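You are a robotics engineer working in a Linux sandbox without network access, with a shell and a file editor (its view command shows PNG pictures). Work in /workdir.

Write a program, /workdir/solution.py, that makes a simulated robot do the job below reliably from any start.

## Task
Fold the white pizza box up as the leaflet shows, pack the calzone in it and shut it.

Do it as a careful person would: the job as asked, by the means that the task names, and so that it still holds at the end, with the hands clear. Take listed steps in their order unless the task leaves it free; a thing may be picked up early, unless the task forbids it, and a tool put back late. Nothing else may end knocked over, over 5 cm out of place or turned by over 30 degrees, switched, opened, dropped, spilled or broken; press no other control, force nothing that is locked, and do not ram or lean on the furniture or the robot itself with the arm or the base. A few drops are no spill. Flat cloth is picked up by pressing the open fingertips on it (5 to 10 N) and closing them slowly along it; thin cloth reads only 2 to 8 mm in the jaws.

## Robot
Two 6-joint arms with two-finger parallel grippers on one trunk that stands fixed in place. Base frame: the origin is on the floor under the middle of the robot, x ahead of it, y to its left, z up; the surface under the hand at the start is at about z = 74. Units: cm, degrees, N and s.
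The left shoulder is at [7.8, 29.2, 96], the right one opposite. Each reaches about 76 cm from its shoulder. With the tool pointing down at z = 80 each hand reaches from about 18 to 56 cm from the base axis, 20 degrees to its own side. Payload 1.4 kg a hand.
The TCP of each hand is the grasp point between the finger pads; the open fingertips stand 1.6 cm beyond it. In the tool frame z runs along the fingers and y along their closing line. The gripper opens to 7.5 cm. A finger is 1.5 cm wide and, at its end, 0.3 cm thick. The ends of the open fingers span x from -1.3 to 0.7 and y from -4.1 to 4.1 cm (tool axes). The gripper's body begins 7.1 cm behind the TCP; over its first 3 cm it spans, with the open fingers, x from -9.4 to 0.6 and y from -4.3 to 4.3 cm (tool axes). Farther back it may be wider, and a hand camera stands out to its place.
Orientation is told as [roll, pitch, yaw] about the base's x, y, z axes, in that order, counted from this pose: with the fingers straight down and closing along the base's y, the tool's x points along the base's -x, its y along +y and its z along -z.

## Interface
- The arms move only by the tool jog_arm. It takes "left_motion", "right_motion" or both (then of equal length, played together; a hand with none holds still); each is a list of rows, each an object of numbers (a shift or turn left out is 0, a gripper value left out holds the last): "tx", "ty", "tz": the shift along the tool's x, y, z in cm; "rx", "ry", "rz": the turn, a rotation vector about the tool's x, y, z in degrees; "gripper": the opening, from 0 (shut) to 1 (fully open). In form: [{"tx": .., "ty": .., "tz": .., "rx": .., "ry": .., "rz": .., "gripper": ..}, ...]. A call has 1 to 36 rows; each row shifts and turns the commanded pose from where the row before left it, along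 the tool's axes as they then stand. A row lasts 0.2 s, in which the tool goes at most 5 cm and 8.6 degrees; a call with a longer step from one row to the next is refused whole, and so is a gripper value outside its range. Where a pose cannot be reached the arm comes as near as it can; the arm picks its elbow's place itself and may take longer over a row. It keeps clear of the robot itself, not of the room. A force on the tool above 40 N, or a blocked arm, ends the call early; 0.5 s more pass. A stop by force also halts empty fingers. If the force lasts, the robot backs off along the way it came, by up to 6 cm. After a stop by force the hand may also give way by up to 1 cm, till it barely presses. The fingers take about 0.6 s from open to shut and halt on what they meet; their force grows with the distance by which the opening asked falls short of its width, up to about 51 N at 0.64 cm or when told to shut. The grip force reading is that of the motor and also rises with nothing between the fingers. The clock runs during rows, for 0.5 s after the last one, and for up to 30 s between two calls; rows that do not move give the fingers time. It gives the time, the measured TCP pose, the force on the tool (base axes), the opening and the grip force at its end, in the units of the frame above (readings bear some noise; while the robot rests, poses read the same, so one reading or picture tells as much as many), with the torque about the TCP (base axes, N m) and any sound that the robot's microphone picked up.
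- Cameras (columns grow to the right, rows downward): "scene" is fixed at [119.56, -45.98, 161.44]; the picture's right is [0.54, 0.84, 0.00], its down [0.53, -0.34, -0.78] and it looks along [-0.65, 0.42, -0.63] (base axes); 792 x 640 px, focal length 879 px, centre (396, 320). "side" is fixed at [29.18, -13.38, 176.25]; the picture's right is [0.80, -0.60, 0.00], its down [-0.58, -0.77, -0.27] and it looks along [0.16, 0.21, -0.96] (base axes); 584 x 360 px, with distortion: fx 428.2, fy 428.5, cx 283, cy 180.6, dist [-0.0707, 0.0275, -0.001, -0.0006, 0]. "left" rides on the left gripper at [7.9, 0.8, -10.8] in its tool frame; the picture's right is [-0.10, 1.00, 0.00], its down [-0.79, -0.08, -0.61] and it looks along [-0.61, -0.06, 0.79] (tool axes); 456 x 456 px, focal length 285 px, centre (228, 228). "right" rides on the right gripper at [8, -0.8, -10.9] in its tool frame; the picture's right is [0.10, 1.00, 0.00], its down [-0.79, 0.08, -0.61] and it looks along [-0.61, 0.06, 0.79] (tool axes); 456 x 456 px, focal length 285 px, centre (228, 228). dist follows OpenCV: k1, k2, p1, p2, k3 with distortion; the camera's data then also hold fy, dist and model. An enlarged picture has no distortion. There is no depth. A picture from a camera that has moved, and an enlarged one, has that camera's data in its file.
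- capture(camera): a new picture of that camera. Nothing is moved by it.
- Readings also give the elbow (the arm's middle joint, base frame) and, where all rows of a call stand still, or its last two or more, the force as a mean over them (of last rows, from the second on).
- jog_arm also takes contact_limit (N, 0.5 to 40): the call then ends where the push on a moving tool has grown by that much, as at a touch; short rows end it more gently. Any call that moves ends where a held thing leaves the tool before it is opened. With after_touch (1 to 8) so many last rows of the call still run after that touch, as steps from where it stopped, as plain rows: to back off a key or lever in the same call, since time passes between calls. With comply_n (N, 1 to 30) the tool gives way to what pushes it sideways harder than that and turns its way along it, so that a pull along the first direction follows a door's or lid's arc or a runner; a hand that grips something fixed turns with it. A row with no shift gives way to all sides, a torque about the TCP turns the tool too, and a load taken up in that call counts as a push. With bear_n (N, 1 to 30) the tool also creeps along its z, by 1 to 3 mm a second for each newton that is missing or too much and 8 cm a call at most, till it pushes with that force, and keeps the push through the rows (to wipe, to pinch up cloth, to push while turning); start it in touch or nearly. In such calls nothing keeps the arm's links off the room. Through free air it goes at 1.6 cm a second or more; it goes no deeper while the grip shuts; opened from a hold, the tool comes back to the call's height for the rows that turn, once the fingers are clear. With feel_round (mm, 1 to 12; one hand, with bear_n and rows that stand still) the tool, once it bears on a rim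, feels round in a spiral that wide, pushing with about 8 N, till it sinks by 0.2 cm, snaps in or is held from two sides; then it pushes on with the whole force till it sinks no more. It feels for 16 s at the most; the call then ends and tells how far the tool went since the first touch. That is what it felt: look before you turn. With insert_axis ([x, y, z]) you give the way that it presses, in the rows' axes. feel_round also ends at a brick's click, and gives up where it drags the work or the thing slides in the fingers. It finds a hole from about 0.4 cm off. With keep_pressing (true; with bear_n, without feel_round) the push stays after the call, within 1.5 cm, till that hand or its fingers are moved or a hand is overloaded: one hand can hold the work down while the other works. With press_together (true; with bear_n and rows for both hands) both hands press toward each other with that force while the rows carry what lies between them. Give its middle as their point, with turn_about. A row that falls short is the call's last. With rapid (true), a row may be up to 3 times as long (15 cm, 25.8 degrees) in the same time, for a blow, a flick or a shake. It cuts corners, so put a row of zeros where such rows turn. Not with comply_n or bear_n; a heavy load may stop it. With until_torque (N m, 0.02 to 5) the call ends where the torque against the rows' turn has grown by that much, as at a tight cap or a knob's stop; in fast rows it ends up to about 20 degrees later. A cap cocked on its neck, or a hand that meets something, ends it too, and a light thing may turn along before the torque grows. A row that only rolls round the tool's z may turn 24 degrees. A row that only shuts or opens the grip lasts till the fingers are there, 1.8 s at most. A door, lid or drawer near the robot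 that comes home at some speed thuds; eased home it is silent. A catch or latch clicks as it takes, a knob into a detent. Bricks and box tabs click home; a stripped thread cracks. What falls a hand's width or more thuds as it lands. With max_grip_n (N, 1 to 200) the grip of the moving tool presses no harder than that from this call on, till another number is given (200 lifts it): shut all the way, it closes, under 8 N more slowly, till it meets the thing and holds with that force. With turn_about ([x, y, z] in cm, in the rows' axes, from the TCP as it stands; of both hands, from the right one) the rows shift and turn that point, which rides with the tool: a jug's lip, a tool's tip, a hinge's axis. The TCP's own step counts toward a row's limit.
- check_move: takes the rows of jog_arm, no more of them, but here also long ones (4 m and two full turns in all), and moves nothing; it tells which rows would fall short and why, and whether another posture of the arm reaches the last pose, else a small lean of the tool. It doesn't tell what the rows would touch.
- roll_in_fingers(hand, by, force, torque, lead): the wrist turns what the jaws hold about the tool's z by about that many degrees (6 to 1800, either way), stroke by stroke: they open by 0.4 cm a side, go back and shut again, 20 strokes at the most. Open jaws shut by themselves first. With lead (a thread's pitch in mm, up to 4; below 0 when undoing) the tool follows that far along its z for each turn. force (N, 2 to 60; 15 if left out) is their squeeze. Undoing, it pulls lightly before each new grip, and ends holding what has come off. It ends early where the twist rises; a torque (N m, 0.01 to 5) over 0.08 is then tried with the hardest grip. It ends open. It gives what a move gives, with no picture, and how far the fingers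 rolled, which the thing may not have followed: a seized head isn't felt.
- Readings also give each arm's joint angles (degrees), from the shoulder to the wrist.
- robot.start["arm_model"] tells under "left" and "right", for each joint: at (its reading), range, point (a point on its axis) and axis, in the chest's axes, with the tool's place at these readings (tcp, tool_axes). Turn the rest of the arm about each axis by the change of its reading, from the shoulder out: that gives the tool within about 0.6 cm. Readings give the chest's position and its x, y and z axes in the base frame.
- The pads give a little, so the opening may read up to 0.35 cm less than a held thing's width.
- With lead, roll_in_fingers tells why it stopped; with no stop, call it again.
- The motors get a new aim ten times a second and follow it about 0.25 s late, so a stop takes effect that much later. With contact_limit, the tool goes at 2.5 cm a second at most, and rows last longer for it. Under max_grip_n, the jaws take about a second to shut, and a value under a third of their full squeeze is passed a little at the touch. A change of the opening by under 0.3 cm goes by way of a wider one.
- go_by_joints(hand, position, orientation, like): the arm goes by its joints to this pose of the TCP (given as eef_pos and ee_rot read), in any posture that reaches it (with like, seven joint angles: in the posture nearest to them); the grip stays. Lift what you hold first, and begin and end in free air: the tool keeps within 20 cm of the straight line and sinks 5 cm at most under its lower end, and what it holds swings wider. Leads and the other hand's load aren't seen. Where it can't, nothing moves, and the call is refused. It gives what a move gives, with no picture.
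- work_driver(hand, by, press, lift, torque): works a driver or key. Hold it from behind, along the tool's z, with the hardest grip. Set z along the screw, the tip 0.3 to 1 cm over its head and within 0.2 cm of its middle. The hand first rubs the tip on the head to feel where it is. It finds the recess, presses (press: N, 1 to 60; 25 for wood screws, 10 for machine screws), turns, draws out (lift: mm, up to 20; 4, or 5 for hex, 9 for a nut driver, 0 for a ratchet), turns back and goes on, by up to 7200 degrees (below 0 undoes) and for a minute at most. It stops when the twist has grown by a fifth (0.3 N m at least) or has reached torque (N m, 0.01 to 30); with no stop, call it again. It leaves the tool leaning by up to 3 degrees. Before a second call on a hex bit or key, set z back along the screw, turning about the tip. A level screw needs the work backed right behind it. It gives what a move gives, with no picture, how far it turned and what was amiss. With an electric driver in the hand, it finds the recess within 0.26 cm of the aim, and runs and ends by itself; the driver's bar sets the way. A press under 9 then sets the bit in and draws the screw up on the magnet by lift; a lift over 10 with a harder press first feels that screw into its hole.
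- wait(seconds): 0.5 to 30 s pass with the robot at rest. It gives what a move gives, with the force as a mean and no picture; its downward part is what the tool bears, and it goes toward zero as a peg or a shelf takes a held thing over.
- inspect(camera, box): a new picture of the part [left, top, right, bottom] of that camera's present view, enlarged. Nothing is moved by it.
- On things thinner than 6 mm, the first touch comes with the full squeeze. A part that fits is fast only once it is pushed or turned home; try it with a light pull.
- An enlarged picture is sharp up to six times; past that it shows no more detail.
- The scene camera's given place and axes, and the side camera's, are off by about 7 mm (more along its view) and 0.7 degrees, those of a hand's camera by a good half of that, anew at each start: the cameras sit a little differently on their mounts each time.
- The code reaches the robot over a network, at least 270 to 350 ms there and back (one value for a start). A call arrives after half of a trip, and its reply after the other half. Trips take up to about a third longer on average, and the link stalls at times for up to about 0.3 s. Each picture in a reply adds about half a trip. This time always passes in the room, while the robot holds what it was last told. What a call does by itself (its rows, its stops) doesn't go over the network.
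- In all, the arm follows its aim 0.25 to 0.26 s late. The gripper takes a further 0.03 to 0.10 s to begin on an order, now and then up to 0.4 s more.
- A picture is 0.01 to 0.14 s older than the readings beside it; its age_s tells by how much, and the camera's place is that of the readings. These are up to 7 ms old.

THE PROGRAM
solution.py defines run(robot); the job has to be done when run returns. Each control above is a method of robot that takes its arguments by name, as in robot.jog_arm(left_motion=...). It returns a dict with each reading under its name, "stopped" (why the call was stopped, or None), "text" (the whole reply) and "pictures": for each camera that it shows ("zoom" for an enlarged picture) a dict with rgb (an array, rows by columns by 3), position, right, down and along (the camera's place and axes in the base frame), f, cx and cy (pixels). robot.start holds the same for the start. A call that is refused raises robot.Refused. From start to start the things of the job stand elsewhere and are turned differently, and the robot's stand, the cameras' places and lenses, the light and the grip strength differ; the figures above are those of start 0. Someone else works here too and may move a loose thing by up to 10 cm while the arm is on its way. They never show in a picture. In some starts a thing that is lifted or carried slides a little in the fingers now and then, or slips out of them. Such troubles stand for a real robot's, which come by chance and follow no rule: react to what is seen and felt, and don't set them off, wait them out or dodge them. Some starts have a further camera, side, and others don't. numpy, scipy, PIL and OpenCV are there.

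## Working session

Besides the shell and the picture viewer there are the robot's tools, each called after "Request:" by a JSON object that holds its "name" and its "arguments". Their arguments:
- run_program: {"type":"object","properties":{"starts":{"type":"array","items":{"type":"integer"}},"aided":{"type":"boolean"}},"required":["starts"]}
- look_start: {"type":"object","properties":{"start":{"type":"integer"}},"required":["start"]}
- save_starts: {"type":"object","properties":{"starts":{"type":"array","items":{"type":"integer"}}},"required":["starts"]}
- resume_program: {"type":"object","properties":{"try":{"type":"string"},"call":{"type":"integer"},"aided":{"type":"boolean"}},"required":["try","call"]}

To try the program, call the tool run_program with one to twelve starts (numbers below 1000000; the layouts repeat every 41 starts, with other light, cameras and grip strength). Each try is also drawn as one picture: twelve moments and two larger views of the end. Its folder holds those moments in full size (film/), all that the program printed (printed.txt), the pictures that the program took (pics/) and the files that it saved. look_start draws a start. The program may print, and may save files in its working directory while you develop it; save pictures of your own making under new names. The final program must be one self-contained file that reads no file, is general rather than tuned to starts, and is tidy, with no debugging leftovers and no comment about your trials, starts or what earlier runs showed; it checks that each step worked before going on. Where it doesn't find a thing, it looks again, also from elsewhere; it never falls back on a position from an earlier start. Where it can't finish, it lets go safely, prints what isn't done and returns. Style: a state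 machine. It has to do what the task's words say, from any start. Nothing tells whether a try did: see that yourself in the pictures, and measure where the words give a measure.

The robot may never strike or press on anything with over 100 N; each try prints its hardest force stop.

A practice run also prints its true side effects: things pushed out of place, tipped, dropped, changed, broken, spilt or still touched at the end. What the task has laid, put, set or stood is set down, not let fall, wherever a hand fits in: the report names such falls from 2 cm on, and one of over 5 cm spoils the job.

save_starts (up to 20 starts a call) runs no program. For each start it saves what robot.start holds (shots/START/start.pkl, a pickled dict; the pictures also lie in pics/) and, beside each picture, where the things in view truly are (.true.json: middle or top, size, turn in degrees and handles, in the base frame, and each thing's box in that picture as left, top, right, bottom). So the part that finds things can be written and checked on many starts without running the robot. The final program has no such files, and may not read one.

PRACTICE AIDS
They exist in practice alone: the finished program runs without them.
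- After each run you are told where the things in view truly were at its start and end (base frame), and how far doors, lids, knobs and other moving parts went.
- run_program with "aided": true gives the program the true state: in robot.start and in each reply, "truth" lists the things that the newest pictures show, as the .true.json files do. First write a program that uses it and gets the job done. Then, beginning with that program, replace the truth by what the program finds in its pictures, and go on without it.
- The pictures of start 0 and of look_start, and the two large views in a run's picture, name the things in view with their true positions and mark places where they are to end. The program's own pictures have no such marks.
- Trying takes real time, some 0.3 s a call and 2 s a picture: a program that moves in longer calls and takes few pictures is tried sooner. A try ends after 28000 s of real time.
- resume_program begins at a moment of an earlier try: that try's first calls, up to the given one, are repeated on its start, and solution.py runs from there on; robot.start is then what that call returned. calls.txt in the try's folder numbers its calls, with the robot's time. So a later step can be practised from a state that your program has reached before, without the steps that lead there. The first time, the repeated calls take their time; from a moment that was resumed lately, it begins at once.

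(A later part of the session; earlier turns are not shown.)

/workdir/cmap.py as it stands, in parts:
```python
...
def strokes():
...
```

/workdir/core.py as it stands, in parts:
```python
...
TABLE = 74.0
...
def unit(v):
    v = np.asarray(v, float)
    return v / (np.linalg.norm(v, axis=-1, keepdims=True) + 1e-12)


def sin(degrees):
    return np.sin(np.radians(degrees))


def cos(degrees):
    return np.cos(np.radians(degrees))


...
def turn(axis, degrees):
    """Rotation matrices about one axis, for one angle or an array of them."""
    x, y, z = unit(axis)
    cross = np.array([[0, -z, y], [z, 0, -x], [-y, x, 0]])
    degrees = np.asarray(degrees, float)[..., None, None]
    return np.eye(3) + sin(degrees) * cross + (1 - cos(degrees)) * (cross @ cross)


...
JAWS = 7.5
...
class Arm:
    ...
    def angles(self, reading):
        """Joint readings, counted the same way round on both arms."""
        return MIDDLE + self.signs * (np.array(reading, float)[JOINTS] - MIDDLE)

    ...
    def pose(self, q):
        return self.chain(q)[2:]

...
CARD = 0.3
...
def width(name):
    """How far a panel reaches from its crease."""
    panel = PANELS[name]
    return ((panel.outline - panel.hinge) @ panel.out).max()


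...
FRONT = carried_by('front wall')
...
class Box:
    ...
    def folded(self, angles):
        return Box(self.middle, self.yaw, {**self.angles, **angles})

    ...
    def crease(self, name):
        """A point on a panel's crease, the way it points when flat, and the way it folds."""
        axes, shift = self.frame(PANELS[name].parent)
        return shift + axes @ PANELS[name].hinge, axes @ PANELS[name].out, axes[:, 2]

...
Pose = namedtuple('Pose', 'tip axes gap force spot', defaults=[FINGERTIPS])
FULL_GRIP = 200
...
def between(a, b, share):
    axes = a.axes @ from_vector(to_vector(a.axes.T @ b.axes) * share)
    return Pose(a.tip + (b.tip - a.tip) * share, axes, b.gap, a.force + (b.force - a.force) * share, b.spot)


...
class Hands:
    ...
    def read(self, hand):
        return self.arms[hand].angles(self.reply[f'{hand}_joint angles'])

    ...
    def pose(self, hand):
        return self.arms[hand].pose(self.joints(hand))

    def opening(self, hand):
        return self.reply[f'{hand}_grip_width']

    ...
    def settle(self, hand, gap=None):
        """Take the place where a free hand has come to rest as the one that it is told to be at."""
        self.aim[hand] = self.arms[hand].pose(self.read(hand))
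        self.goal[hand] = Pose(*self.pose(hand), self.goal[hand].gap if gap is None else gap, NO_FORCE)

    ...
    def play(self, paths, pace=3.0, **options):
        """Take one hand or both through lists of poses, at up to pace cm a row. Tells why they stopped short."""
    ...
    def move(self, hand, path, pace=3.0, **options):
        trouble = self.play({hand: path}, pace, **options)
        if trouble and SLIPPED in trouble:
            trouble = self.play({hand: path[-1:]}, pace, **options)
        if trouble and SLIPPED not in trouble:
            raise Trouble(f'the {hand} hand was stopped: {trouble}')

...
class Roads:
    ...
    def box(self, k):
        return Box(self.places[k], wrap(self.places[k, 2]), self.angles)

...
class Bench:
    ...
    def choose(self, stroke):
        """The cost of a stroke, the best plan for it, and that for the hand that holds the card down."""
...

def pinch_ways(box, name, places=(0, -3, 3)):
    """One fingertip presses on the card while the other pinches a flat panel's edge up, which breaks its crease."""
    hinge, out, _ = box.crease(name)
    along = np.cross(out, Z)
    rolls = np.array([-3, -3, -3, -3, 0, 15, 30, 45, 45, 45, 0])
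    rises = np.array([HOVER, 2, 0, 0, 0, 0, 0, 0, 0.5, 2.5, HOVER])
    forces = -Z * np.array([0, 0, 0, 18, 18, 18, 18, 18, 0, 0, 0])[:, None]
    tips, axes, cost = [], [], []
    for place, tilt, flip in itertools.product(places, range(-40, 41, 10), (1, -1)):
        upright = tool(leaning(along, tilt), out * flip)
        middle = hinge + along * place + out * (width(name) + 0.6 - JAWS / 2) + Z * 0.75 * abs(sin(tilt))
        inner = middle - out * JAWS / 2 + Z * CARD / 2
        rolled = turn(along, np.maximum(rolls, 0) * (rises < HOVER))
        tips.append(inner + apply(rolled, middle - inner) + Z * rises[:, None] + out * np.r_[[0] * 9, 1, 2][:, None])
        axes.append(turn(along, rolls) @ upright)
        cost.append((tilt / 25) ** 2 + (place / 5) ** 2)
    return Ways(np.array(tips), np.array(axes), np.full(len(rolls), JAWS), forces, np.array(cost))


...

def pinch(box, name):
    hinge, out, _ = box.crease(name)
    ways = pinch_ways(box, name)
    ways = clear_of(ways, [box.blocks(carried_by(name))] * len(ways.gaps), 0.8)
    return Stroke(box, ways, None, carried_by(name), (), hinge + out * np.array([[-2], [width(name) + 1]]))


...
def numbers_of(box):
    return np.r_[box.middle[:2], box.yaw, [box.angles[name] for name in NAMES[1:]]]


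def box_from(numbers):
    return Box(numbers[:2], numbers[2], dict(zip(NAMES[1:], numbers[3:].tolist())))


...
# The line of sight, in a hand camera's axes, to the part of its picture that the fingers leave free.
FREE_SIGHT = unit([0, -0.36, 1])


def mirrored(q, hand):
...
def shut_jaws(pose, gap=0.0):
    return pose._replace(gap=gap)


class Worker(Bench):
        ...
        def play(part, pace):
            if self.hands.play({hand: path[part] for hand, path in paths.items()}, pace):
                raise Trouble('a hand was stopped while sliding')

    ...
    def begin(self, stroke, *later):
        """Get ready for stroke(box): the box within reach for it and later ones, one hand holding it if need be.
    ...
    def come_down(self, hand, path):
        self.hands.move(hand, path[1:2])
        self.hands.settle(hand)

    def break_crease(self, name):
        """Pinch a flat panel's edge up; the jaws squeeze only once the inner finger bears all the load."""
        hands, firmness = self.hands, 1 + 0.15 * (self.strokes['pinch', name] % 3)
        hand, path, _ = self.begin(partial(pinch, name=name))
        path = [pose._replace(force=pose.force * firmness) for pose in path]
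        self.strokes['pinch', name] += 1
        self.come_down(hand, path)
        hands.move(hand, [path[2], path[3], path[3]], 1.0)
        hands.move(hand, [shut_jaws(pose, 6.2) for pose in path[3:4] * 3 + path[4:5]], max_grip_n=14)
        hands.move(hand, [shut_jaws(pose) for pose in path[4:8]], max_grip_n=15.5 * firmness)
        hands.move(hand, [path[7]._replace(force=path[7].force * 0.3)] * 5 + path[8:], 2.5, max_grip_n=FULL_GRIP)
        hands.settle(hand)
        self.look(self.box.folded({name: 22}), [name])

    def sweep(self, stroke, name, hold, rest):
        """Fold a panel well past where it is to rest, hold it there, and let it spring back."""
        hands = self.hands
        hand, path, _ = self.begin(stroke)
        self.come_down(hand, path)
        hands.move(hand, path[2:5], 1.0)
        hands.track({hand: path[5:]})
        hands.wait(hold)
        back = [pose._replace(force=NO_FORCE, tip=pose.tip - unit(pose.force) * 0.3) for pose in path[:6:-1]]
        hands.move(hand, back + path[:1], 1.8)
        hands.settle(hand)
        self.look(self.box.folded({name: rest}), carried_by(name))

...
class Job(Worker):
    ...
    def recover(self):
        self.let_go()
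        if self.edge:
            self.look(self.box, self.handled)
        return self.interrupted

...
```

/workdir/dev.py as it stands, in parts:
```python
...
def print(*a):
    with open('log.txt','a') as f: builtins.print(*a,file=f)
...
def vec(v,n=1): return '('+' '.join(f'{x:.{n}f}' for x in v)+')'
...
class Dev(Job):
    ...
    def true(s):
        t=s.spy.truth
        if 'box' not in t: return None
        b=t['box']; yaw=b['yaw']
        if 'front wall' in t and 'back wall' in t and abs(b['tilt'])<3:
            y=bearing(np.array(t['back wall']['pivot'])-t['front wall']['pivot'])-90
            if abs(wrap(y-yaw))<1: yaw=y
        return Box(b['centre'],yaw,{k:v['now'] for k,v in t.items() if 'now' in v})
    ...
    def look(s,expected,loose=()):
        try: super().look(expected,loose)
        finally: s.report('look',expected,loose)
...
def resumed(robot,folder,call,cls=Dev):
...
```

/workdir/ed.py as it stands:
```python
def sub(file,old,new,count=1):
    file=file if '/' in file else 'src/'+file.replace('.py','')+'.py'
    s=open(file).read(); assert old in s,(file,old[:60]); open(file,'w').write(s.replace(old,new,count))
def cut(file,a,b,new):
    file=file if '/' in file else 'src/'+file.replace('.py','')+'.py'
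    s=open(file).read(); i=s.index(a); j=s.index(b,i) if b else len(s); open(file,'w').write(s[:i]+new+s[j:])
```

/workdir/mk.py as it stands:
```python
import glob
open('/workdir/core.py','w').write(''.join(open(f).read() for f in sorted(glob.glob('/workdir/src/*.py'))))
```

```bash
cd /workdir; cp solution.py sol_104.py; cat > /tmp/p.py <<'E'
from ed import *
cut('j_work','    def break_crease(self, name):','    def sweep(self','''    def break_crease(self, name):
        """Pinch a flat panel's edge up; after each try in vain, with the fingers leaning otherwise."""
        hands, flat = self.hands, self.box.angles[name]
        hand, path, _ = self.begin(partial(pinch, name=name, lean=PINCH_LEANS[self.strokes['pinch', name] % len(PINCH_LEANS)]))
        self.come_down(hand, path)
        hands.move(hand, [path[2], path[3], path[3]], 1.0)
        hands.move(hand, [shut_jaws(pose) for pose in path[3:4] * 5 + path[4:8]], 1.5, max_grip_n=14)
        hands.move(hand, [path[7]._replace(force=path[7].force * 0.3)] * 5 + path[8:], 2.5, max_grip_n=FULL_GRIP)
        hands.settle(hand)
        self.look(self.box.folded({name: 22}), [name])
        self.strokes['pinch', name] += self.box.angles[name] < flat + 4

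''')
sub('j_work',"FREE_SIGHT = unit([0, -0.36, 1])\n","FREE_SIGHT = unit([0, -0.36, 1])\nPINCH_LEANS = (20, 30, 10)\n")
sub('g_folds','def pinch_ways(box, name, places','def pinch_ways(box, name, lean, places')
sub('g_folds','cost.append((tilt / 25) ** 2 + (place / 5) ** 2)','cost.append(((abs(tilt) - lean) / 14) ** 2 + (place / 5) ** 2)')
sub('g_folds','def pinch(box, name):','def pinch(box, name, lean):')
sub('g_folds','ways = pinch_ways(box, name)','ways = pinch_ways(box, name, lean)')
E
PYTHONPATH=. python3 /tmp/p.py; python3 mk.py
cat > p4.py <<'E'
import sys; sys.path.insert(0,'/workdir')
from dev import *
def variant(d,name,lean=20,grip=14,pace=1.5,wait=5,press=18,pre=0,sign=0):
    hands=d.hands
    def st(box):
        s=pinch(box,name,lean)
        if sign:
            along=np.cross(box.crease(name)[1],Z); s=s._replace(ways=s.ways._replace(cost=s.ways.cost+9*(s.ways.axes[:,1,:,2]@along*sign<0.05)))
        return s
    hand,path,_=d.begin(st)
    path=[p._replace(force=p.force*press/18) for p in path]
    if pre:
        hinge,out,_=d.box.crease(name); R=turn(np.cross(out,Z),-pre)
        path[1:4]=[p._replace(axes=R@p.axes,tip=p.tip+Z*JAWS/2*sin(pre)) for p in path[1:4]]
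    d.come_down(hand,path)
    hands.move(hand,[path[2],path[3],path[3]],1.0)
    hands.move(hand,[shut_jaws(p) for p in path[3:4]*wait+path[4:8]],pace,max_grip_n=grip)
    w=f"w{hands.opening(hand):.2f} g{hands.reply[hand+'_grasp_force']:.0f}"
    hands.move(hand,[path[7]._replace(force=path[7].force*0.3)]*5+path[8:],2.5,max_grip_n=FULL_GRIP)
    hands.settle(hand)
    d.look(d.box.folded({name:22}),[name])
    t=d.true(); print('RES',name,hand[0],vec(path[1].axes[:,2]@d.box.axes),w,f"a{sum(t.angles[n] for n in (FRONT if name=='inner wall' else [name])):.0f}")
def trial(robot,folder,call,names=('inner wall','left side','right side','lid flap','left lid wing','right lid wing')):
    todo=open('/workdir/todo.txt').read().strip().split('\n'); open('/workdir/todo.txt','w').write('\n'.join(todo[1:])); print('RES',todo[0])
    d,state=resumed(robot,folder,call)
    d.arrange=lambda rate:None
    try:
        for name in names:
            if d.choose(pinch(d.box,name,20))[0]<6:
                try: variant(d,name,**eval(f'dict({todo[0]})'))
                except Trouble as e: print('RES',e); d.recover()
    except Exception: print(traceback.format_exc())
E
cat > solution.py <<'E'
import sys; sys.path.insert(0,'/workdir')
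from p4 import *
def run(robot): trial(robot,'104_start262',41)
E
printf 'lean=20,sign=1\nlean=20,sign=-1\nlean=0,pre=4\nlean=30\n' > todo.txt
```

```text
(no output)
```

Request:
{"name": "resume_program", "arguments": {"try": "104_start262", "call": 41, "aided": true}}

```text
start 262: the program ran to its end; ended at 215 s after 42 calls; force stops 0; side effects: none; picture: runs/105_start262/film.png
truly, at the start (base frame, cm): white pizza box middle [35.1, 16.4, 74.1], turned -17.0 degrees; calzone middle [54.6, -19.5, 76.7], turned 132.0 degrees; white pizza box inside top [35.2, 16.6, 74.3], turned -17.0 degrees; white pizza box back wall middle [38.6, 27.7, 74.1], turned to -0.0 degrees (shut 90.0, open 0.0); white pizza box left side middle [24.3, 19.8, 74.1], turned to 0.0 degrees (shut 90.0, open 0.0); white pizza box left back ear middle [27.8, 31.0, 74.1], turned to 0.0 degrees (shut 90.0, open 0.0); white pizza box right side middle [45.9, 13.1, 74.1], turned to 0.0 degrees (shut 90.0, open 0.0); white pizza box front wall middle [31.6, 5.1, 74.1], turned to -0.0 degrees (shut 90.0, open 0.0); white pizza box right back ear middle [49.4, 24.3, 74.1], turned to 0.0 degrees (shut 90.0, open 0.0); white pizza box left front ear middle [20.8, 8.5, 74.1], turned to -0.0 degrees (shut 90.0, open 0.0); white pizza box wall top middle [30.7, 2.3, 74.1], turned to -0.0 degrees (shut 90.0, open 0.0); white pizza box lid middle [42.0, 38.5, 74.1], turned to 0.0 degrees (shut 90.0, open 0.0); white pizza box left lid wing middle [32.2, 41.9, 74.1], turned to 0.0 degrees (shut 90.0, open 0.0); white pizza box right front ear middle [42.4, 1.8, 74.1], turned to -0.0 degrees (shut 90.0, open 0.0); white pizza box inner wall middle [29.8, -0.5, 74.1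], turned to -0.0 degrees (shut 90.0, open 0.0); white pizza box right lid wing middle [51.9, 35.8, 74.1], turned to 0.0 degrees (shut 90.0, open 0.0)
truly, at the end (base frame, cm): white pizza box middle [34.9, 16.2, 74.2], turned -18.0 degrees; calzone middle [54.6, -19.5, 76.7], turned 132.0 degrees; white pizza box inside top [34.9, 16.3, 74.3], turned -18.0 degrees; white pizza box left lid wing middle [32.2, 41.7, 74.2], turned to 0.2 degrees (shut 90.0, open 0.0); white pizza box right side middle [45.6, 12.7, 74.2], turned to 0.1 degrees (shut 90.0, open 0.0); white pizza box right front ear middle [42.0, 1.5, 74.2], turned to 0.1 degrees (shut 90.0, open 0.0); white pizza box lid middle [41.9, 38.2, 74.1], turned to 0.1 degrees (shut 90.0, open 0.0); white pizza box left back ear middle [27.7, 30.8, 74.2], turned to 0.2 degrees (shut 90.0, open 0.0); white pizza box lid flap middle [45.2, 48.5, 74.6], turned to 11.4 degrees (shut 90.0, open 0.0); white pizza box right back ear middle [49.2, 23.9, 74.2], turned to 0.2 degrees (shut 90.0, open 0.0); white pizza box front wall middle [31.3, 4.9, 74.2], turned to 0.0 degrees (shut 90.0, open 0.0); white pizza box back wall middle [38.5, 27.4, 74.2], turned to -0.1 degrees (shut 90.0, open 0.0); white pizza box wall top middle [30.3, 2.1, 74.2], turned to 0.1 degrees (shut 90.0, open 0.0); white pizza box inner wall middle [29.5, -0.6, 74.8], turned to 15.2 degrees (shut 90.0, open 0.0); pizza box leaflet middle [68.9, 15.8, 87.3], turned -98.0 degrees; white pizza box right lid wing middle [51.8, 35.4, 74.2], turned to 0.2 degrees (shut 90.0, open 0.0)
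truly, parts that move: white pizza box back wall turns from 90 (shut) to 0 (open) degrees: -0 at the start, -0.1 to -0 on the way, -0.1 at the end; white pizza box left side turns from 90 (shut) to 0 (open) degrees: 0 at the start, 0 to 0.1 on the way, 0.1 at the end; white pizza box left back ear turns from 90 (shut) to 0 (open) degrees: 0 at the start, 0 to 0.2 on the way, 0.2 at the end; white pizza box right side turns from 90 (shut) to 0 (open) degrees: 0 at the start, 0 to 0.1 on the way, 0.1 at the end; white pizza box front wall turns from 90 (shut) to 0 (open) degrees: -0 at the start, -0.1 to 0.1 on the way, 0 at the end; white pizza box right back ear turns from 90 (shut) to 0 (open) degrees: 0 at the start, 0 to 0.2 on the way, 0.2 at the end; white pizza box left front ear turns from 90 (shut) to 0 (open) degrees: -0 at the start, -0 to 0.1 on the way, 0.1 at the end; white pizza box wall top turns from 90 (shut) to 0 (open) degrees: -0 at the start, -0 to 8.6 on the way, 0.1 at the end
```

Request:
{"name": "resume_program", "arguments": {"try": "104_start262", "call": 41, "aided": true}}

```text
start 262: the program ran to its end; ended at 217 s after 42 calls; force stops 0; side effects: none; picture: runs/106_start262/film.png
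truly, at the start (base frame, cm): white pizza box middle [35.1, 16.4, 74.1], turned -17.0 degrees; calzone middle [54.6, -19.5, 76.7], turned 132.0 degrees; white pizza box inside top [35.2, 16.6, 74.3], turned -17.0 degrees; white pizza box back wall middle [38.6, 27.7, 74.1], turned to -0.0 degrees (shut 90.0, open 0.0); white pizza box left side middle [24.3, 19.8, 74.1], turned to 0.0 degrees (shut 90.0, open 0.0); white pizza box left back ear middle [27.8, 31.0, 74.1], turned to 0.0 degrees (shut 90.0, open 0.0); white pizza box right side middle [45.9, 13.1, 74.1], turned to 0.0 degrees (shut 90.0, open 0.0); white pizza box front wall middle [31.6, 5.1, 74.1], turned to -0.0 degrees (shut 90.0, open 0.0); white pizza box right back ear middle [49.4, 24.3, 74.1], turned to 0.0 degrees (shut 90.0, open 0.0); white pizza box left front ear middle [20.8, 8.5, 74.1], turned to -0.0 degrees (shut 90.0, open 0.0); white pizza box wall top middle [30.7, 2.3, 74.1], turned to -0.0 degrees (shut 90.0, open 0.0); white pizza box lid middle [42.0, 38.5, 74.1], turned to 0.0 degrees (shut 90.0, open 0.0); white pizza box left lid wing middle [32.2, 41.9, 74.1], turned to 0.0 degrees (shut 90.0, open 0.0); white pizza box right front ear middle [42.4, 1.8, 74.1], turned to -0.0 degrees (shut 90.0, open 0.0); white pizza box inner wall middle [29.8, -0.5, 74.1], turned to -0.0 degrees (shut 90.0, open 0.0); white pizza box right lid wing middle [51.9, 35.8, 74.1], turned to 0.0 degrees (shut 90.0, open 0.0)
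truly, at the end (base frame, cm): white pizza box middle [34.3, 16.5, 74.2], turned -17.0 degrees; calzone middle [54.6, -19.5, 76.7], turned 132.0 degrees; white pizza box inside top [34.4, 16.6, 74.3], turned -17.0 degrees; white pizza box left lid wing middle [31.6, 41.9, 74.2], turned to 0.3 degrees (shut 90.0, open 0.0); white pizza box right side middle [45.1, 13.1, 74.2], turned to 0.1 degrees (shut 90.0, open 0.0); white pizza box right front ear middle [41.6, 1.9, 74.2], turned to 0.1 degrees (shut 90.0, open 0.0); white pizza box lid middle [41.3, 38.5, 74.1], turned to 0.1 degrees (shut 90.0, open 0.0); white pizza box left back ear middle [27.1, 31.1, 74.2], turned to 0.1 degrees (shut 90.0, open 0.0); white pizza box lid flap middle [44.5, 48.8, 74.6], turned to 12.0 degrees (shut 90.0, open 0.0); white pizza box right back ear middle [48.6, 24.3, 74.2], turned to 0.3 degrees (shut 90.0, open 0.0); white pizza box front wall middle [30.8, 5.2, 74.2], turned to -0.0 degrees (shut 90.0, open 0.0); white pizza box back wall middle [37.9, 27.7, 74.2], turned to -0.1 degrees (shut 90.0, open 0.0); white pizza box wall top middle [29.9, 2.3, 74.2], turned to 0.2 degrees (shut 90.0, open 0.0); white pizza box inner wall middle [29.0, -0.5, 74.2], turned to 0.9 degrees (shut 90.0, open 0.0); pizza box leaflet middle [68.9, 15.8, 87.3], turned -98.0 degrees; white pizza box right lid wing middle [51.2, 35.8, 74.2], turned to 0.2 degrees (shut 90.0, open 0.0)
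truly, parts that move: white pizza box back wall turns from 90 (shut) to 0 (open) degrees: -0 at the start, -0.1 to -0 on the way, -0.1 at the end; white pizza box left side turns from 90 (shut) to 0 (open) degrees: 0 at the start, 0 to 0 on the way, 0 at the end; white pizza box left back ear turns from 90 (shut) to 0 (open) degrees: 0 at the start, 0 to 0.1 on the way, 0.1 at the end; white pizza box right side turns from 90 (shut) to 0 (open) degrees: 0 at the start, 0 to 0.1 on the way, 0.1 at the end; white pizza box front wall turns from 90 (shut) to 0 (open) degrees: -0 at the start, -0 to -0 on the way, -0 at the end; white pizza box right back ear turns from 90 (shut) to 0 (open) degrees: 0 at the start, 0 to 0.3 on the way, 0.3 at the end; white pizza box left front ear turns from 90 (shut) to 0 (open) degrees: -0 at the start, -0 to -0 on the way, 0 at the end; white pizza box wall top turns from 90 (shut) to 0 (open) degrees: -0 at the start, -0.1 to 0.3 on the way, 0.2 at the end
```

Request:
{"name": "resume_program", "arguments": {"try": "104_start262", "call": 41, "aided": true}}

```text
start 262: the program ran to its end; ended at 168 s after 24 calls; force stops 0; side effects: none; picture: runs/107_start262/film.png
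truly, at the start (base frame, cm): white pizza box middle [35.1, 16.4, 74.1], turned -17.0 degrees; calzone middle [54.6, -19.5, 76.7], turned 132.0 degrees; white pizza box inside top [35.2, 16.6, 74.3], turned -17.0 degrees; white pizza box back wall middle [38.6, 27.7, 74.1], turned to -0.0 degrees (shut 90.0, open 0.0); white pizza box left side middle [24.3, 19.8, 74.1], turned to 0.0 degrees (shut 90.0, open 0.0); white pizza box left back ear middle [27.8, 31.0, 74.1], turned to 0.0 degrees (shut 90.0, open 0.0); white pizza box right side middle [45.9, 13.1, 74.1], turned to 0.0 degrees (shut 90.0, open 0.0); white pizza box front wall middle [31.6, 5.1, 74.1], turned to -0.0 degrees (shut 90.0, open 0.0); white pizza box right back ear middle [49.4, 24.3, 74.1], turned to 0.0 degrees (shut 90.0, open 0.0); white pizza box left front ear middle [20.8, 8.5, 74.1], turned to -0.0 degrees (shut 90.0, open 0.0); white pizza box wall top middle [30.7, 2.3, 74.1], turned to -0.0 degrees (shut 90.0, open 0.0); white pizza box lid middle [42.0, 38.5, 74.1], turned to 0.0 degrees (shut 90.0, open 0.0); white pizza box left lid wing middle [32.2, 41.9, 74.1], turned to 0.0 degrees (shut 90.0, open 0.0); white pizza box right front ear middle [42.4, 1.8, 74.1], turned to -0.0 degrees (shut 90.0, open 0.0); white pizza box inner wall middle [29.8, -0.5, 74.1], turned to -0.0 degrees (shut 90.0, open 0.0); white pizza box right lid wing middle [51.9, 35.8, 74.1], turned to 0.0 degrees (shut 90.0, open 0.0)
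truly, at the end (base frame, cm): white pizza box middle [35.5, 20.5, 74.2], turned -19.0 degrees; calzone middle [54.6, -19.5, 76.7], turned 132.0 degrees; white pizza box inside top [35.5, 20.6, 74.3], turned -19.0 degrees; white pizza box left lid wing middle [33.3, 46.0, 74.2], turned to 0.2 degrees (shut 90.0, open 0.0); white pizza box left back ear middle [28.5, 35.2, 74.2], turned to 0.2 degrees (shut 90.0, open 0.0); white pizza box lid middle [42.9, 42.4, 74.1], turned to 0.0 degrees (shut 90.0, open 0.0); white pizza box back wall middle [39.3, 31.7, 74.2], turned to -0.0 degrees (shut 90.0, open 0.0); white pizza box lid flap middle [46.4, 52.7, 74.2], turned to 0.1 degrees (shut 90.0, open 0.0); white pizza box left side middle [24.7, 24.1, 74.2], turned to 0.1 degrees (shut 90.0, open 0.0); white pizza box right lid wing middle [52.7, 39.4, 74.2], turned to 0.0 degrees (shut 90.0, open 0.0); white pizza box right back ear middle [49.9, 28.0, 74.2], turned to 0.1 degrees (shut 90.0, open 0.0); white pizza box right side middle [46.2, 16.9, 74.2], turned to 0.0 degrees (shut 90.0, open 0.0); white pizza box left front ear middle [21.0, 13.0, 74.2], turned to -0.0 degrees (shut 90.0, open 0.0); white pizza box front wall middle [31.7, 9.3, 74.2], turned to -0.0 degrees (shut 90.0, open 0.0); white pizza box wall top middle [30.7, 6.4, 74.2], turned to -0.1 degrees (shut 90.0, open 0.0); white pizza box right front ear middle [42.4, 5.7, 74.2], turned to 0.0 degrees (shut 90.0, open 0.0)
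truly, parts that move: white pizza box back wall turns from 90 (shut) to 0 (open) degrees: -0 at the start, -0 to -0 on the way, -0 at the end; white pizza box left side turns from 90 (shut) to 0 (open) degrees: 0 at the start, 0 to 0.1 on the way, 0.1 at the end; white pizza box left back ear turns from 90 (shut) to 0 (open) degrees: 0 at the start, 0 to 0.2 on the way, 0.2 at the end; white pizza box right side turns from 90 (shut) to 0 (open) degrees: 0 at the start, 0 to 0 on the way, 0 at the end; white pizza box front wall turns from 90 (shut) to 0 (open) degrees: -0 at the start, -0.1 to -0 on the way, -0 at the end; white pizza box right back ear turns from 90 (shut) to 0 (open) degrees: 0 at the start, 0 to 0.1 on the way, 0.1 at the end; white pizza box left front ear turns from 90 (shut) to 0 (open) degrees: -0 at the start, -0 to -0 on the way, -0 at the end; white pizza box wall top turns from 90 (shut) to 0 (open) degrees: -0 at the start, -0.2 to -0 on the way, -0.1 at the end
```

Request:
{"name": "resume_program", "arguments": {"try": "104_start262", "call": 41, "aided": true}}

```text
start 262: the program ran to its end; ended at 216 s after 42 calls; force stops 0; side effects: none; picture: runs/108_start262/film.png
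truly, at the start (base frame, cm): white pizza box middle [35.1, 16.4, 74.1], turned -17.0 degrees; calzone middle [54.6, -19.5, 76.7], turned 132.0 degrees; white pizza box inside top [35.2, 16.6, 74.3], turned -17.0 degrees; white pizza box back wall middle [38.6, 27.7, 74.1], turned to -0.0 degrees (shut 90.0, open 0.0); white pizza box left side middle [24.3, 19.8, 74.1], turned to 0.0 degrees (shut 90.0, open 0.0); white pizza box left back ear middle [27.8, 31.0, 74.1], turned to 0.0 degrees (shut 90.0, open 0.0); white pizza box right side middle [45.9, 13.1, 74.1], turned to 0.0 degrees (shut 90.0, open 0.0); white pizza box front wall middle [31.6, 5.1, 74.1], turned to -0.0 degrees (shut 90.0, open 0.0); white pizza box right back ear middle [49.4, 24.3, 74.1], turned to 0.0 degrees (shut 90.0, open 0.0); white pizza box left front ear middle [20.8, 8.5, 74.1], turned to -0.0 degrees (shut 90.0, open 0.0); white pizza box wall top middle [30.7, 2.3, 74.1], turned to -0.0 degrees (shut 90.0, open 0.0); white pizza box lid middle [42.0, 38.5, 74.1], turned to 0.0 degrees (shut 90.0, open 0.0); white pizza box left lid wing middle [32.2, 41.9, 74.1], turned to 0.0 degrees (shut 90.0, open 0.0); white pizza box right front ear middle [42.4, 1.8, 74.1], turned to -0.0 degrees (shut 90.0, open 0.0); white pizza box inner wall middle [29.8, -0.5, 74.1], turned to -0.0 degrees (shut 90.0, open 0.0); white pizza box right lid wing middle [51.9, 35.8, 74.1], turned to 0.0 degrees (shut 90.0, open 0.0)
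truly, at the end (base frame, cm): white pizza box middle [34.8, 16.3, 74.2], turned -18.0 degrees; calzone middle [54.6, -19.5, 76.7], turned 132.0 degrees; white pizza box inside top [34.8, 16.5, 74.3], turned -18.0 degrees; white pizza box left lid wing middle [32.3, 41.8, 74.2], turned to 0.2 degrees (shut 90.0, open 0.0); white pizza box right side middle [45.5, 12.8, 74.2], turned to 0.1 degrees (shut 90.0, open 0.0); white pizza box right front ear middle [41.9, 1.6, 74.2], turned to 0.2 degrees (shut 90.0, open 0.0); white pizza box lid middle [42.0, 38.3, 74.1], turned to 0.1 degrees (shut 90.0, open 0.0); white pizza box left back ear middle [27.7, 31.0, 74.2], turned to 0.2 degrees (shut 90.0, open 0.0); white pizza box lid flap middle [45.3, 48.5, 74.6], turned to 11.1 degrees (shut 90.0, open 0.0); white pizza box right back ear middle [49.2, 24.0, 74.2], turned to 0.0 degrees (shut 90.0, open 0.0); white pizza box front wall middle [31.1, 5.0, 74.2], turned to -0.0 degrees (shut 90.0, open 0.0); white pizza box back wall middle [38.5, 27.5, 74.2], turned to -0.1 degrees (shut 90.0, open 0.0); white pizza box wall top middle [30.2, 2.2, 74.2], turned to 0.2 degrees (shut 90.0, open 0.0); white pizza box inner wall middle [29.3, -0.5, 74.8], turned to 14.9 degrees (shut 90.0, open 0.0); pizza box leaflet middle [68.9, 15.8, 87.3], turned -98.0 degrees; white pizza box right lid wing middle [51.9, 35.4, 74.2], turned to 0.1 degrees (shut 90.0, open 0.0)
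truly, parts that move: white pizza box back wall turns from 90 (shut) to 0 (open) degrees: -0 at the start, -0.1 to -0 on the way, -0.1 at the end; white pizza box left side turns from 90 (shut) to 0 (open) degrees: 0 at the start, 0 to 0.1 on the way, 0.1 at the end; white pizza box left back ear turns from 90 (shut) to 0 (open) degrees: 0 at the start, 0 to 0.2 on the way, 0.2 at the end; white pizza box right side turns from 90 (shut) to 0 (open) degrees: 0 at the start, 0 to 0.1 on the way, 0.1 at the end; white pizza box front wall turns from 90 (shut) to 0 (open) degrees: -0 at the start, -0.1 to -0 on the way, -0 at the end; white pizza box right back ear turns from 90 (shut) to 0 (open) degrees: 0 at the start, 0 to 0 on the way, 0 at the end; white pizza box left front ear turns from 90 (shut) to 0 (open) degrees: -0 at the start, -0 to 0.1 on the way, 0.1 at the end; white pizza box wall top turns from 90 (shut) to 0 (open) degrees: -0 at the start, -0 to 8.1 on the way, 0.2 at the end
```

```bash
cd /workdir; grep -h "RES\|Error" runs/10[5-8]_*/log.txt
```

```text
RES lean=20,sign=1
RES inner wall l (-0.2 0.0 -1.0) w4.42 g8 a15
RES right side r (-0.0 0.5 -0.9) w0.94 g0 a0
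RES lid flap l (-0.2 -0.1 -1.0) w0.07 g0 a11
RES left lid wing l (0.1 0.3 -0.9) w2.87 g0 a0
RES lean=20,sign=-1
RES inner wall l (0.2 0.1 -1.0) w1.46 g0 a1
RES right side r (-0.1 0.5 -0.9) w1.90 g0 a0
RES lid flap l (-0.2 -0.1 -1.0) w2.40 g0 a12
RES left lid wing l (0.1 0.3 -0.9) w2.92 g0 a0
RES lean=0,pre=4
RES the left hand was stopped: out of reach
RES left lid wing l (0.1 0.2 -1.0) w0.00 g0 a0
RES lean=30
RES inner wall l (-0.2 0.0 -1.0) w4.33 g9 a15
RES right side r (-0.1 0.5 -0.9) w1.96 g0 a0
RES lid flap l (-0.2 -0.1 -1.0) w3.03 g0 a11
RES left lid wing l (0.1 0.5 -0.9) w2.99 g0 a0
```

```bash
cd /workdir; cat > p5.py <<'E'
import sys; sys.path.insert(0,'/workdir')
from dev import *
def variant(d,name,lean=20,grip=14,press=18,gap=0,R=(0,5,10,15,22,30,38,45),low=0):
    hands=d.hands
    hand,path,_=d.begin(partial(pinch,name=name,lean=lean))
    path=[p._replace(force=p.force*press/18) for p in path]
    hinge,out,_=d.box.crease(name)
    d.come_down(hand,path)
    hands.move(hand,[path[2],path[3],path[3]],1.0)
    def at(r):
        k=min(int(r//15),2); return between(path[4+k],path[5+k],r/15-k)
    line=f'RES {name} {hand[0]} grip{grip} press{press}'
    for p,r in [(path[3],-3)]+[(at(r),r) for r in R]:
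        e=hands.play({hand:[shut_jaws(p,gap)]*(5 if r<0 else 1)},1.5,max_grip_n=grip)
        d.spy.capture(camera=hand); t=d.true(); tip,ax=hands.pose(hand); w=hands.opening(hand); y=ax[:,1]*np.sign(ax[:,1]@out)
        th=t.crease(name)[0]; fing=[f"({(tip+s*y*w/2-th)@out:.2f},{(tip+s*y*w/2)[2]-TABLE:.2f})" for s in (-1,1)]
        line+=f"\nRES    r{r} real{np.degrees(np.arcsin(y[2])):.0f} w{w:.2f} g{hands.reply[hand+'_grasp_force']:.0f} a{sum(t.angles[n] for n in (FRONT if name=='inner wall' else [name])):.0f} {fing} {e or ''}"[:110]
        if w<3.3: break
    print(line)
    hands.play({hand:[p._replace(force=path[7].force*0.3)]*5+path[8:]},2.5,max_grip_n=FULL_GRIP)
    hands.settle(hand)
    d.spy.capture(camera='scene'); t=d.true(); d.box=box_from(numbers_of(t)+np.r_[d.gauge,np.zeros(14)]); print('RES  ->',f'{t.angles[name]:.0f}')
def trial(robot,folder,call,todo):
    d,state=resumed(robot,folder,call)
    d.arrange=lambda rate:None
    try:
        for name,k in todo:
            try: variant(d,name,**k)
            except Trouble as e: print('RES',e); d.recover()
    except Exception: print(traceback.format_exc())
E
cat > solution.py <<'E'
import sys; sys.path.insert(0,'/workdir')
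from p5 import *
def run(robot): trial(robot,'104_start262',41,[('left lid wing',{}),('left lid wing',dict(grip=20,press=24)),('right side',dict(lean=0)),('right side',dict(grip=20,press=24))])
E
grep -h RES runs/09[6-9]_*/log.txt runs/10[0-2]_*/log.txt | head -40
```

```text
RES pace=3
RES inner wall w4.51 g0 a9
RES right side w2.53 g0 a0
RES lid flap w3.47 g0 a17
RES left lid wing w2.74 g0 a0
RES grip=24,pace=3
RES the left hand was stopped: out of reach
RES left side w0.00 g19 a0
RES left lid wing w1.45 g0 a10
RES grip=9,pace=3
RES inner wall w3.37 g0 a0
RES right side w2.72 g0 a0
RES lid flap w3.21 g0 a2
RES left lid wing w3.67 g0 a0
RES pace=3,first=14,grip=20,press=24,wait=1
RES 6.36
RES inner wall w2.55 g0 a6
RES 6.19
RES right side w2.18 g0 a0
RES 6.44
RES lid flap w3.54 g0 a15
RES 6.32
RES left lid wing w2.98 g0 a16
RES pace=3,grip=17,press=25,wait=3
RES inner wall w3.88 g0 a0
RES right side w2.50 g0 a0
RES lid flap w2.30 g0 a14
RES left lid wing w3.94 g0 a0
```

Request:
{"name": "resume_program", "arguments": {"try": "104_start262", "call": 41, "aided": true}}

```text
start 262: the program ran to its end; ended at 207 s after 60 calls; force stops 1, the hardest at 40 N; side effects: takeout box right side is still touched; picture: runs/109_start262/film.png
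truly, at the start (base frame, cm): white pizza box middle [35.1, 16.4, 74.1], turned -17.0 degrees; calzone middle [54.6, -19.5, 76.7], turned 132.0 degrees; white pizza box inside top [35.2, 16.6, 74.3], turned -17.0 degrees; white pizza box back wall middle [38.6, 27.7, 74.1], turned to -0.0 degrees (shut 90.0, open 0.0); white pizza box left side middle [24.3, 19.8, 74.1], turned to 0.0 degrees (shut 90.0, open 0.0); white pizza box left back ear middle [27.8, 31.0, 74.1], turned to 0.0 degrees (shut 90.0, open 0.0); white pizza box right side middle [45.9, 13.1, 74.1], turned to 0.0 degrees (shut 90.0, open 0.0); white pizza box front wall middle [31.6, 5.1, 74.1], turned to -0.0 degrees (shut 90.0, open 0.0); white pizza box right back ear middle [49.4, 24.3, 74.1], turned to 0.0 degrees (shut 90.0, open 0.0); white pizza box left front ear middle [20.8, 8.5, 74.1], turned to -0.0 degrees (shut 90.0, open 0.0); white pizza box wall top middle [30.7, 2.3, 74.1], turned to -0.0 degrees (shut 90.0, open 0.0); white pizza box lid middle [42.0, 38.5, 74.1], turned to 0.0 degrees (shut 90.0, open 0.0); white pizza box left lid wing middle [32.2, 41.9, 74.1], turned to 0.0 degrees (shut 90.0, open 0.0); white pizza box right front ear middle [42.4, 1.8, 74.1], turned to -0.0 degrees (shut 90.0, open 0.0); white pizza box inner wall middle [29.8, -0.5, 74.1], turned to -0.0 degrees (shut 90.0, open 0.0); white pizza box right lid wing middle [51.9, 35.8, 74.1], turned to 0.0 degrees (shut 90.0, open 0.0)
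truly, at the end (base frame, cm): white pizza box middle [35.0, 16.5, 74.2], turned -22.0 degrees; calzone middle [54.6, -19.5, 76.7], turned 132.0 degrees; white pizza box inside top [35.1, 16.7, 74.3], turned -22.0 degrees; white pizza box right side middle [45.5, 12.3, 74.2], turned to 0.1 degrees (shut 90.0, open 0.0); white pizza box right front ear middle [41.1, 1.4, 74.2], turned to 0.3 degrees (shut 90.0, open 0.0); white pizza box left lid wing middle [34.3, 42.1, 74.3], turned to 3.1 degrees (shut 90.0, open 0.0); white pizza box front wall middle [30.6, 5.5, 74.2], turned to 0.0 degrees (shut 90.0, open 0.0); white pizza box left back ear middle [28.9, 31.6, 74.2], turned to 0.2 degrees (shut 90.0, open 0.0); white pizza box right back ear middle [49.9, 23.2, 74.2], turned to 0.6 degrees (shut 90.0, open 0.0); white pizza box wall top middle [29.5, 2.8, 74.2], turned to -0.0 degrees (shut 90.0, open 0.0); white pizza box lid middle [43.7, 37.9, 74.1], turned to 0.0 degrees (shut 90.0, open 0.0); white pizza box inner wall middle [28.4, 0.0, 74.2], turned to -0.0 degrees (shut 90.0, open 0.0); white pizza box back wall middle [39.4, 27.5, 74.2], turned to -0.0 degrees (shut 90.0, open 0.0); white pizza box lid flap middle [47.7, 48.0, 74.2], turned to 0.2 degrees (shut 90.0, open 0.0); white pizza box left side middle [24.5, 20.7, 74.2], turned to 0.1 degrees (shut 90.0, open 0.0); white pizza box left front ear middle [20.1, 9.8, 74.2], turned to 0.0 degrees (shut 90.0, open 0.0)
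truly, parts that move: white pizza box back wall turns from 90 (shut) to 0 (open) degrees: -0 at the start, -0.1 to -0 on the way, -0 at the end; white pizza box left side turns from 90 (shut) to 0 (open) degrees: 0 at the start, 0 to 0.1 on the way, 0.1 at the end; white pizza box left back ear turns from 90 (shut) to 0 (open) degrees: 0 at the start, 0 to 0.2 on the way, 0.2 at the end; white pizza box right side turns from 90 (shut) to 0 (open) degrees: 0 at the start, 0 to 1.4 on the way, 0.1 at the end; white pizza box front wall turns from 90 (shut) to 0 (open) degrees: -0 at the start, -0 to 0.1 on the way, 0 at the end; white pizza box right back ear turns from 90 (shut) to 0 (open) degrees: 0 at the start, 0 to 0.6 on the way, 0.6 at the end; white pizza box left front ear turns from 90 (shut) to 0 (open) degrees: -0 at the start, -0 to -0 on the way, 0 at the end; white pizza box wall top turns from 90 (shut) to 0 (open) degrees: -0 at the start, -0 to -0 on the way, -0 at the end
```

```bash
cd /workdir; grep -h "RES\|Error" runs/109_*/log.txt
```

```text
RES left lid wing l grip14 press18
RES    r-3 real-2 w6.02 g9 a0 ['(-1.51,0.29)', '(4.51,0.09)'] 
RES    r0 real0 w6.02 g9 a3 ['(-1.56,0.28)', '(4.46,0.28)'] 
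RES    r5 real5 w5.88 g11 a10 ['(-1.53,0.26)', '(4.32,0.82)'] 
RES    r10 real9 w3.37 g0 a0 ['(-1.45,0.31)', '(1.88,0.81)'] 
RES    r15 real12 w1.07 g0 a0 ['(-1.47,0.39)', '(-0.43,0.61)'] 
RES  -> 0
RES left lid wing l grip20 press24
RES    r-3 real-1 w5.80 g17 a1 ['(-1.05,0.04)', '(4.75,-0.10)'] 
RES    r0 real1 w5.73 g17 a4 ['(-1.11,0.11)', '(4.62,0.20)'] 
RES    r5 real6 w5.39 g15 a11 ['(-0.96,0.21)', '(4.40,0.76)'] 
RES    r10 real11 w4.86 g12 a16 ['(-0.55,0.24)', '(4.21,1.18)'] 
RES    r15 real17 w4.17 g15 a2 ['(0.10,0.28)', '(4.09,1.49)'] 
RES    r22 real22 w0.95 g0 a2 ['(-0.01,0.33)', '(0.88,0.68)'] 
RES  -> 3
RES right side r grip14 press18
RES    r-3 real-3 w4.45 g9 a1 ['(0.60,0.08)', '(5.04,-0.17)'] 
RES    r0 real-2 w4.45 g9 a1 ['(0.54,0.06)', '(4.98,-0.09)'] 
RES    r5 real3 w4.28 g0 a0 ['(0.39,0.00)', '(4.66,0.20)'] 
RES    r10 real7 w1.80 g0 a0 ['(0.53,0.13)', '(2.32,0.36)'] 
RES  -> 0
RES right side r grip20 press24
RES    r-3 real-3 w4.11 g16 a0 ['(0.79,0.06)', '(4.89,-0.16)'] 
RES    r0 real-1 w4.01 g15 a0 ['(0.84,-0.00)', '(4.85,-0.09)'] 
RES    r5 real5 w2.24 g0 a0 ['(1.17,-0.00)', '(3.40,0.18)'] 
RES  -> 0
```

```bash
cd /workdir; grep -n "HEEL\|FINGERTIPS" src/*.py | head; sed -n '/def told/,/^    def [a-z]*(/p' src/b_arm.py | head -24; grep -n "^CARD\|^JAWS\|^TIP\|def width" -A1 src/*.py | head -12
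cat > p6.py <<'E'
import sys; sys.path.insert(0,'/workdir')
from dev import *
def variant(d,name,lean=10,grip=16,press=22,push=7,a=1.4,light=7,r0=-3,top=45,pace=1.5,hold=4):
    hands=d.hands
    hand,path,_=d.begin(partial(pinch,name=name,lean=lean))
    hinge,out,_=d.box.crease(name); W=width(name); along=np.cross(out,Z)
    up=path[4]; inner=up.tip-out*(W+0.6-JAWS/2+a)+Z*CARD/2
    def at(r,force,gap):
        w=a*cos(r)+np.sqrt(W*W-(a*sin(r))**2); R=turn(along,r)
        return Pose(inner+R@(out*w/2)-Z*CARD/2*(r<=0),R@up.axes,gap,force)
    d.come_down(hand,path)
    hands.move(hand,[path[2],path[2]._replace(force=-Z*light)],1.0)
    hands.move(hand,[at(r0,-Z*light,W+a)]*4,max_grip_n=14); w1=hands.opening(hand)
    F=-Z*press-out*push
    hands.move(hand,[at(r0+1,-Z*press,W+a)]+[at(r0+1,F,0)]*hold+[at(r,F,0) for r in range(0,top+1,15)],pace,max_grip_n=grip)
    w=f"w1 {w1:.2f} w{hands.opening(hand):.2f} g{hands.reply[hand+'_grasp_force']:.0f}"
    d.spy.capture(camera=hand); t=d.true(); peak=sum(t.angles[n] for n in (FRONT if name=='inner wall' else [name]))
    hands.move(hand,[at(top,-Z*press*.3,JAWS)]*5+path[8:],2.5,max_grip_n=FULL_GRIP)
    hands.settle(hand); was=d.box
    d.spy.capture(camera=hand); t=d.true(); d.box=box_from(numbers_of(t)+np.r_[d.gauge,np.zeros(14)])
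    print('RES',name,hand[0],w,f"peak{peak:.0f} a{sum(t.angles[n] for n in (FRONT if name=='inner wall' else [name])):.0f}",vec((d.box.middle-was.middle)@was.axes))
def trial(robot,folder,call,names=('inner wall','right side','lid flap','left lid wing')):
    todo=open('/workdir/todo.txt').read().strip().split('\n'); open('/workdir/todo.txt','w').write('\n'.join(todo[1:])); print('RES',todo[0])
    d,state=resumed(robot,folder,call)
    d.arrange=lambda rate:None
    try:
        for name in names:
            if d.choose(pinch(d.box,name,10))[0]<7:
                try: variant(d,name,**eval(f'dict({todo[0]})'))
                except Trouble as e: print('RES',e); d.recover()
    except Exception: print(traceback.format_exc())
E
cat > solution.py <<'E'
import sys; sys.path.insert(0,'/workdir')
from p6 import *
def run(robot): trial(robot,'104_start262',41)
E
printf 'push=7\n' > todo.txt
```

```text
src/b_arm.py:12:FINGERTIPS, HEEL = np.zeros(3), np.array([-9.2, 0, -8.9])
src/b_arm.py:151:    def levers(self, q, spot=FINGERTIPS):
src/b_arm.py:161:    def strain(self, q, force, spot=FINGERTIPS):
src/b_arm.py:165:    def told(self, q, force=NO_FORCE, spot=FINGERTIPS):
src/d_hands.py:6:Pose = namedtuple('Pose', 'tip axes gap force spot', defaults=[FINGERTIPS])
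src/g_folds.py:5:HEEL_TILT = 26
src/g_folds.py:140:                np.array([tool(leaning(box.v, leans), -closing * s) @ turn(Y, HEEL_TILT) for s in (1, -1)]),
src/k_job.py:224:                pressing = wall._replace(force=-Z * down, spot=HEEL)
    def told(self, q, force=NO_FORCE, spot=FINGERTIPS):
        """The joint angles to ask for, so that the arm truly stands at these and presses with this force."""
        strain = self.strain(q, force, spot)
        strain = strain / np.maximum(np.abs(strain).max(-1, keepdims=True) / MOST_STRAIN, 1)
        return np.clip(q - self.error(q) + strain, *self.limits.T)

    def guarded(self, q, gap, force):
src/b_arm.py:8:TIP = 1.6
src/b_arm.py-9-NO_FORCE = np.zeros(3)
src/b_arm.py:10:JAWS = 7.5
src/b_arm.py-11-# Spots on the hand, in tool axes from the middle between the fingertips.
--
src/c_box.py:5:CARD = 0.3
src/c_box.py-6-SIDES = {'left': -1, 'right': 1}
--
src/c_box.py:44:def width(name):
src/c_box.py-45-    """How far a panel reaches from its crease."""
```

Request:
{"name": "resume_program", "arguments": {"try": "104_start262", "call": 41, "aided": true}}

```text
start 262: the program ran to its end; ended at 201 s after 38 calls; force stops 0; side effects: none; picture: runs/110_start262/film.png
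truly, at the start (base frame, cm): white pizza box middle [35.1, 16.4, 74.1], turned -17.0 degrees; calzone middle [54.6, -19.5, 76.7], turned 132.0 degrees; white pizza box inside top [35.2, 16.6, 74.3], turned -17.0 degrees; white pizza box back wall middle [38.6, 27.7, 74.1], turned to -0.0 degrees (shut 90.0, open 0.0); white pizza box left side middle [24.3, 19.8, 74.1], turned to 0.0 degrees (shut 90.0, open 0.0); white pizza box left back ear middle [27.8, 31.0, 74.1], turned to 0.0 degrees (shut 90.0, open 0.0); white pizza box right side middle [45.9, 13.1, 74.1], turned to 0.0 degrees (shut 90.0, open 0.0); white pizza box front wall middle [31.6, 5.1, 74.1], turned to -0.0 degrees (shut 90.0, open 0.0); white pizza box right back ear middle [49.4, 24.3, 74.1], turned to 0.0 degrees (shut 90.0, open 0.0); white pizza box left front ear middle [20.8, 8.5, 74.1], turned to -0.0 degrees (shut 90.0, open 0.0); white pizza box wall top middle [30.7, 2.3, 74.1], turned to -0.0 degrees (shut 90.0, open 0.0); white pizza box lid middle [42.0, 38.5, 74.1], turned to 0.0 degrees (shut 90.0, open 0.0); white pizza box left lid wing middle [32.2, 41.9, 74.1], turned to 0.0 degrees (shut 90.0, open 0.0); white pizza box right front ear middle [42.4, 1.8, 74.1], turned to -0.0 degrees (shut 90.0, open 0.0); white pizza box inner wall middle [29.8, -0.5, 74.1], turned to -0.0 degrees (shut 90.0, open 0.0); white pizza box right lid wing middle [51.9, 35.8, 74.1], turned to 0.0 degrees (shut 90.0, open 0.0)
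truly, at the end (base frame, cm): white pizza box middle [35.5, 16.8, 74.2], turned -17.0 degrees; calzone middle [54.6, -19.5, 76.7], turned 132.0 degrees; white pizza box inside top [35.5, 17.0, 74.3], turned -17.0 degrees; white pizza box left lid wing middle [32.5, 42.3, 74.2], turned to 2.2 degrees (shut 90.0, open 0.0); white pizza box right side middle [46.3, 13.5, 74.2], turned to 0.9 degrees (shut 90.0, open 0.0); white pizza box right front ear middle [42.9, 2.3, 74.2], turned to 0.3 degrees (shut 90.0, open 0.0); white pizza box lid middle [42.3, 38.9, 74.1], turned to 0.0 degrees (shut 90.0, open 0.0); white pizza box left back ear middle [28.1, 31.4, 74.2], turned to 0.0 degrees (shut 90.0, open 0.0); white pizza box front wall middle [32.0, 5.5, 74.2], turned to 0.0 degrees (shut 90.0, open 0.0); white pizza box lid flap middle [45.4, 49.3, 74.5], turned to 8.7 degrees (shut 90.0, open 0.0); white pizza box right back ear middle [49.7, 24.8, 74.2], turned to 0.1 degrees (shut 90.0, open 0.0); white pizza box back wall middle [39.0, 28.1, 74.2], turned to -0.1 degrees (shut 90.0, open 0.0); white pizza box wall top middle [31.2, 2.6, 74.2], turned to 0.8 degrees (shut 90.0, open 0.0); white pizza box inner wall middle [30.3, -0.2, 74.2], turned to -0.1 degrees (shut 90.0, open 0.0); pizza box leaflet middle [68.9, 15.8, 87.3], turned -98.0 degrees; white pizza box right lid wing middle [52.2, 36.3, 74.2], turned to 0.2 degrees (shut 90.0, open 0.0)
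truly, parts that move: white pizza box back wall turns from 90 (shut) to 0 (open) degrees: -0 at the start, -0.1 to -0 on the way, -0.1 at the end; white pizza box left side turns from 90 (shut) to 0 (open) degrees: 0 at the start, 0 to 0 on the way, 0 at the end; white pizza box left back ear turns from 90 (shut) to 0 (open) degrees: 0 at the start, 0 to 0 on the way, 0 at the end; white pizza box right side turns from 90 (shut) to 0 (open) degrees: 0 at the start, 0 to 0.9 on the way, 0.9 at the end; white pizza box front wall turns from 90 (shut) to 0 (open) degrees: -0 at the start, -0.1 to 0.1 on the way, 0 at the end; white pizza box right back ear turns from 90 (shut) to 0 (open) degrees: 0 at the start, 0 to 0.1 on the way, 0.1 at the end; white pizza box left front ear turns from 90 (shut) to 0 (open) degrees: -0 at the start, -0 to 0.2 on the way, 0.2 at the end; white pizza box wall top turns from 90 (shut) to 0 (open) degrees: -0 at the start, -0 to 0.8 on the way, 0.8 at the end
```

```bash
cd /workdir; grep -h "RES\|Error" runs/110_*/log.txt
```

```text
RES push=7
RES inner wall l w1 7.06 w3.21 g0 peak0 a1 (0.1 0.3 0.0)
RES right side r w1 7.11 w2.19 g0 peak1 a1 (0.1 0.0 0.0)
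RES lid flap l w1 5.97 w2.69 g0 peak9 a9 (0.0 -0.1 0.0)
RES left lid wing l w1 6.09 w2.91 g0 peak2 a2 (0.1 0.2 0.0)
```

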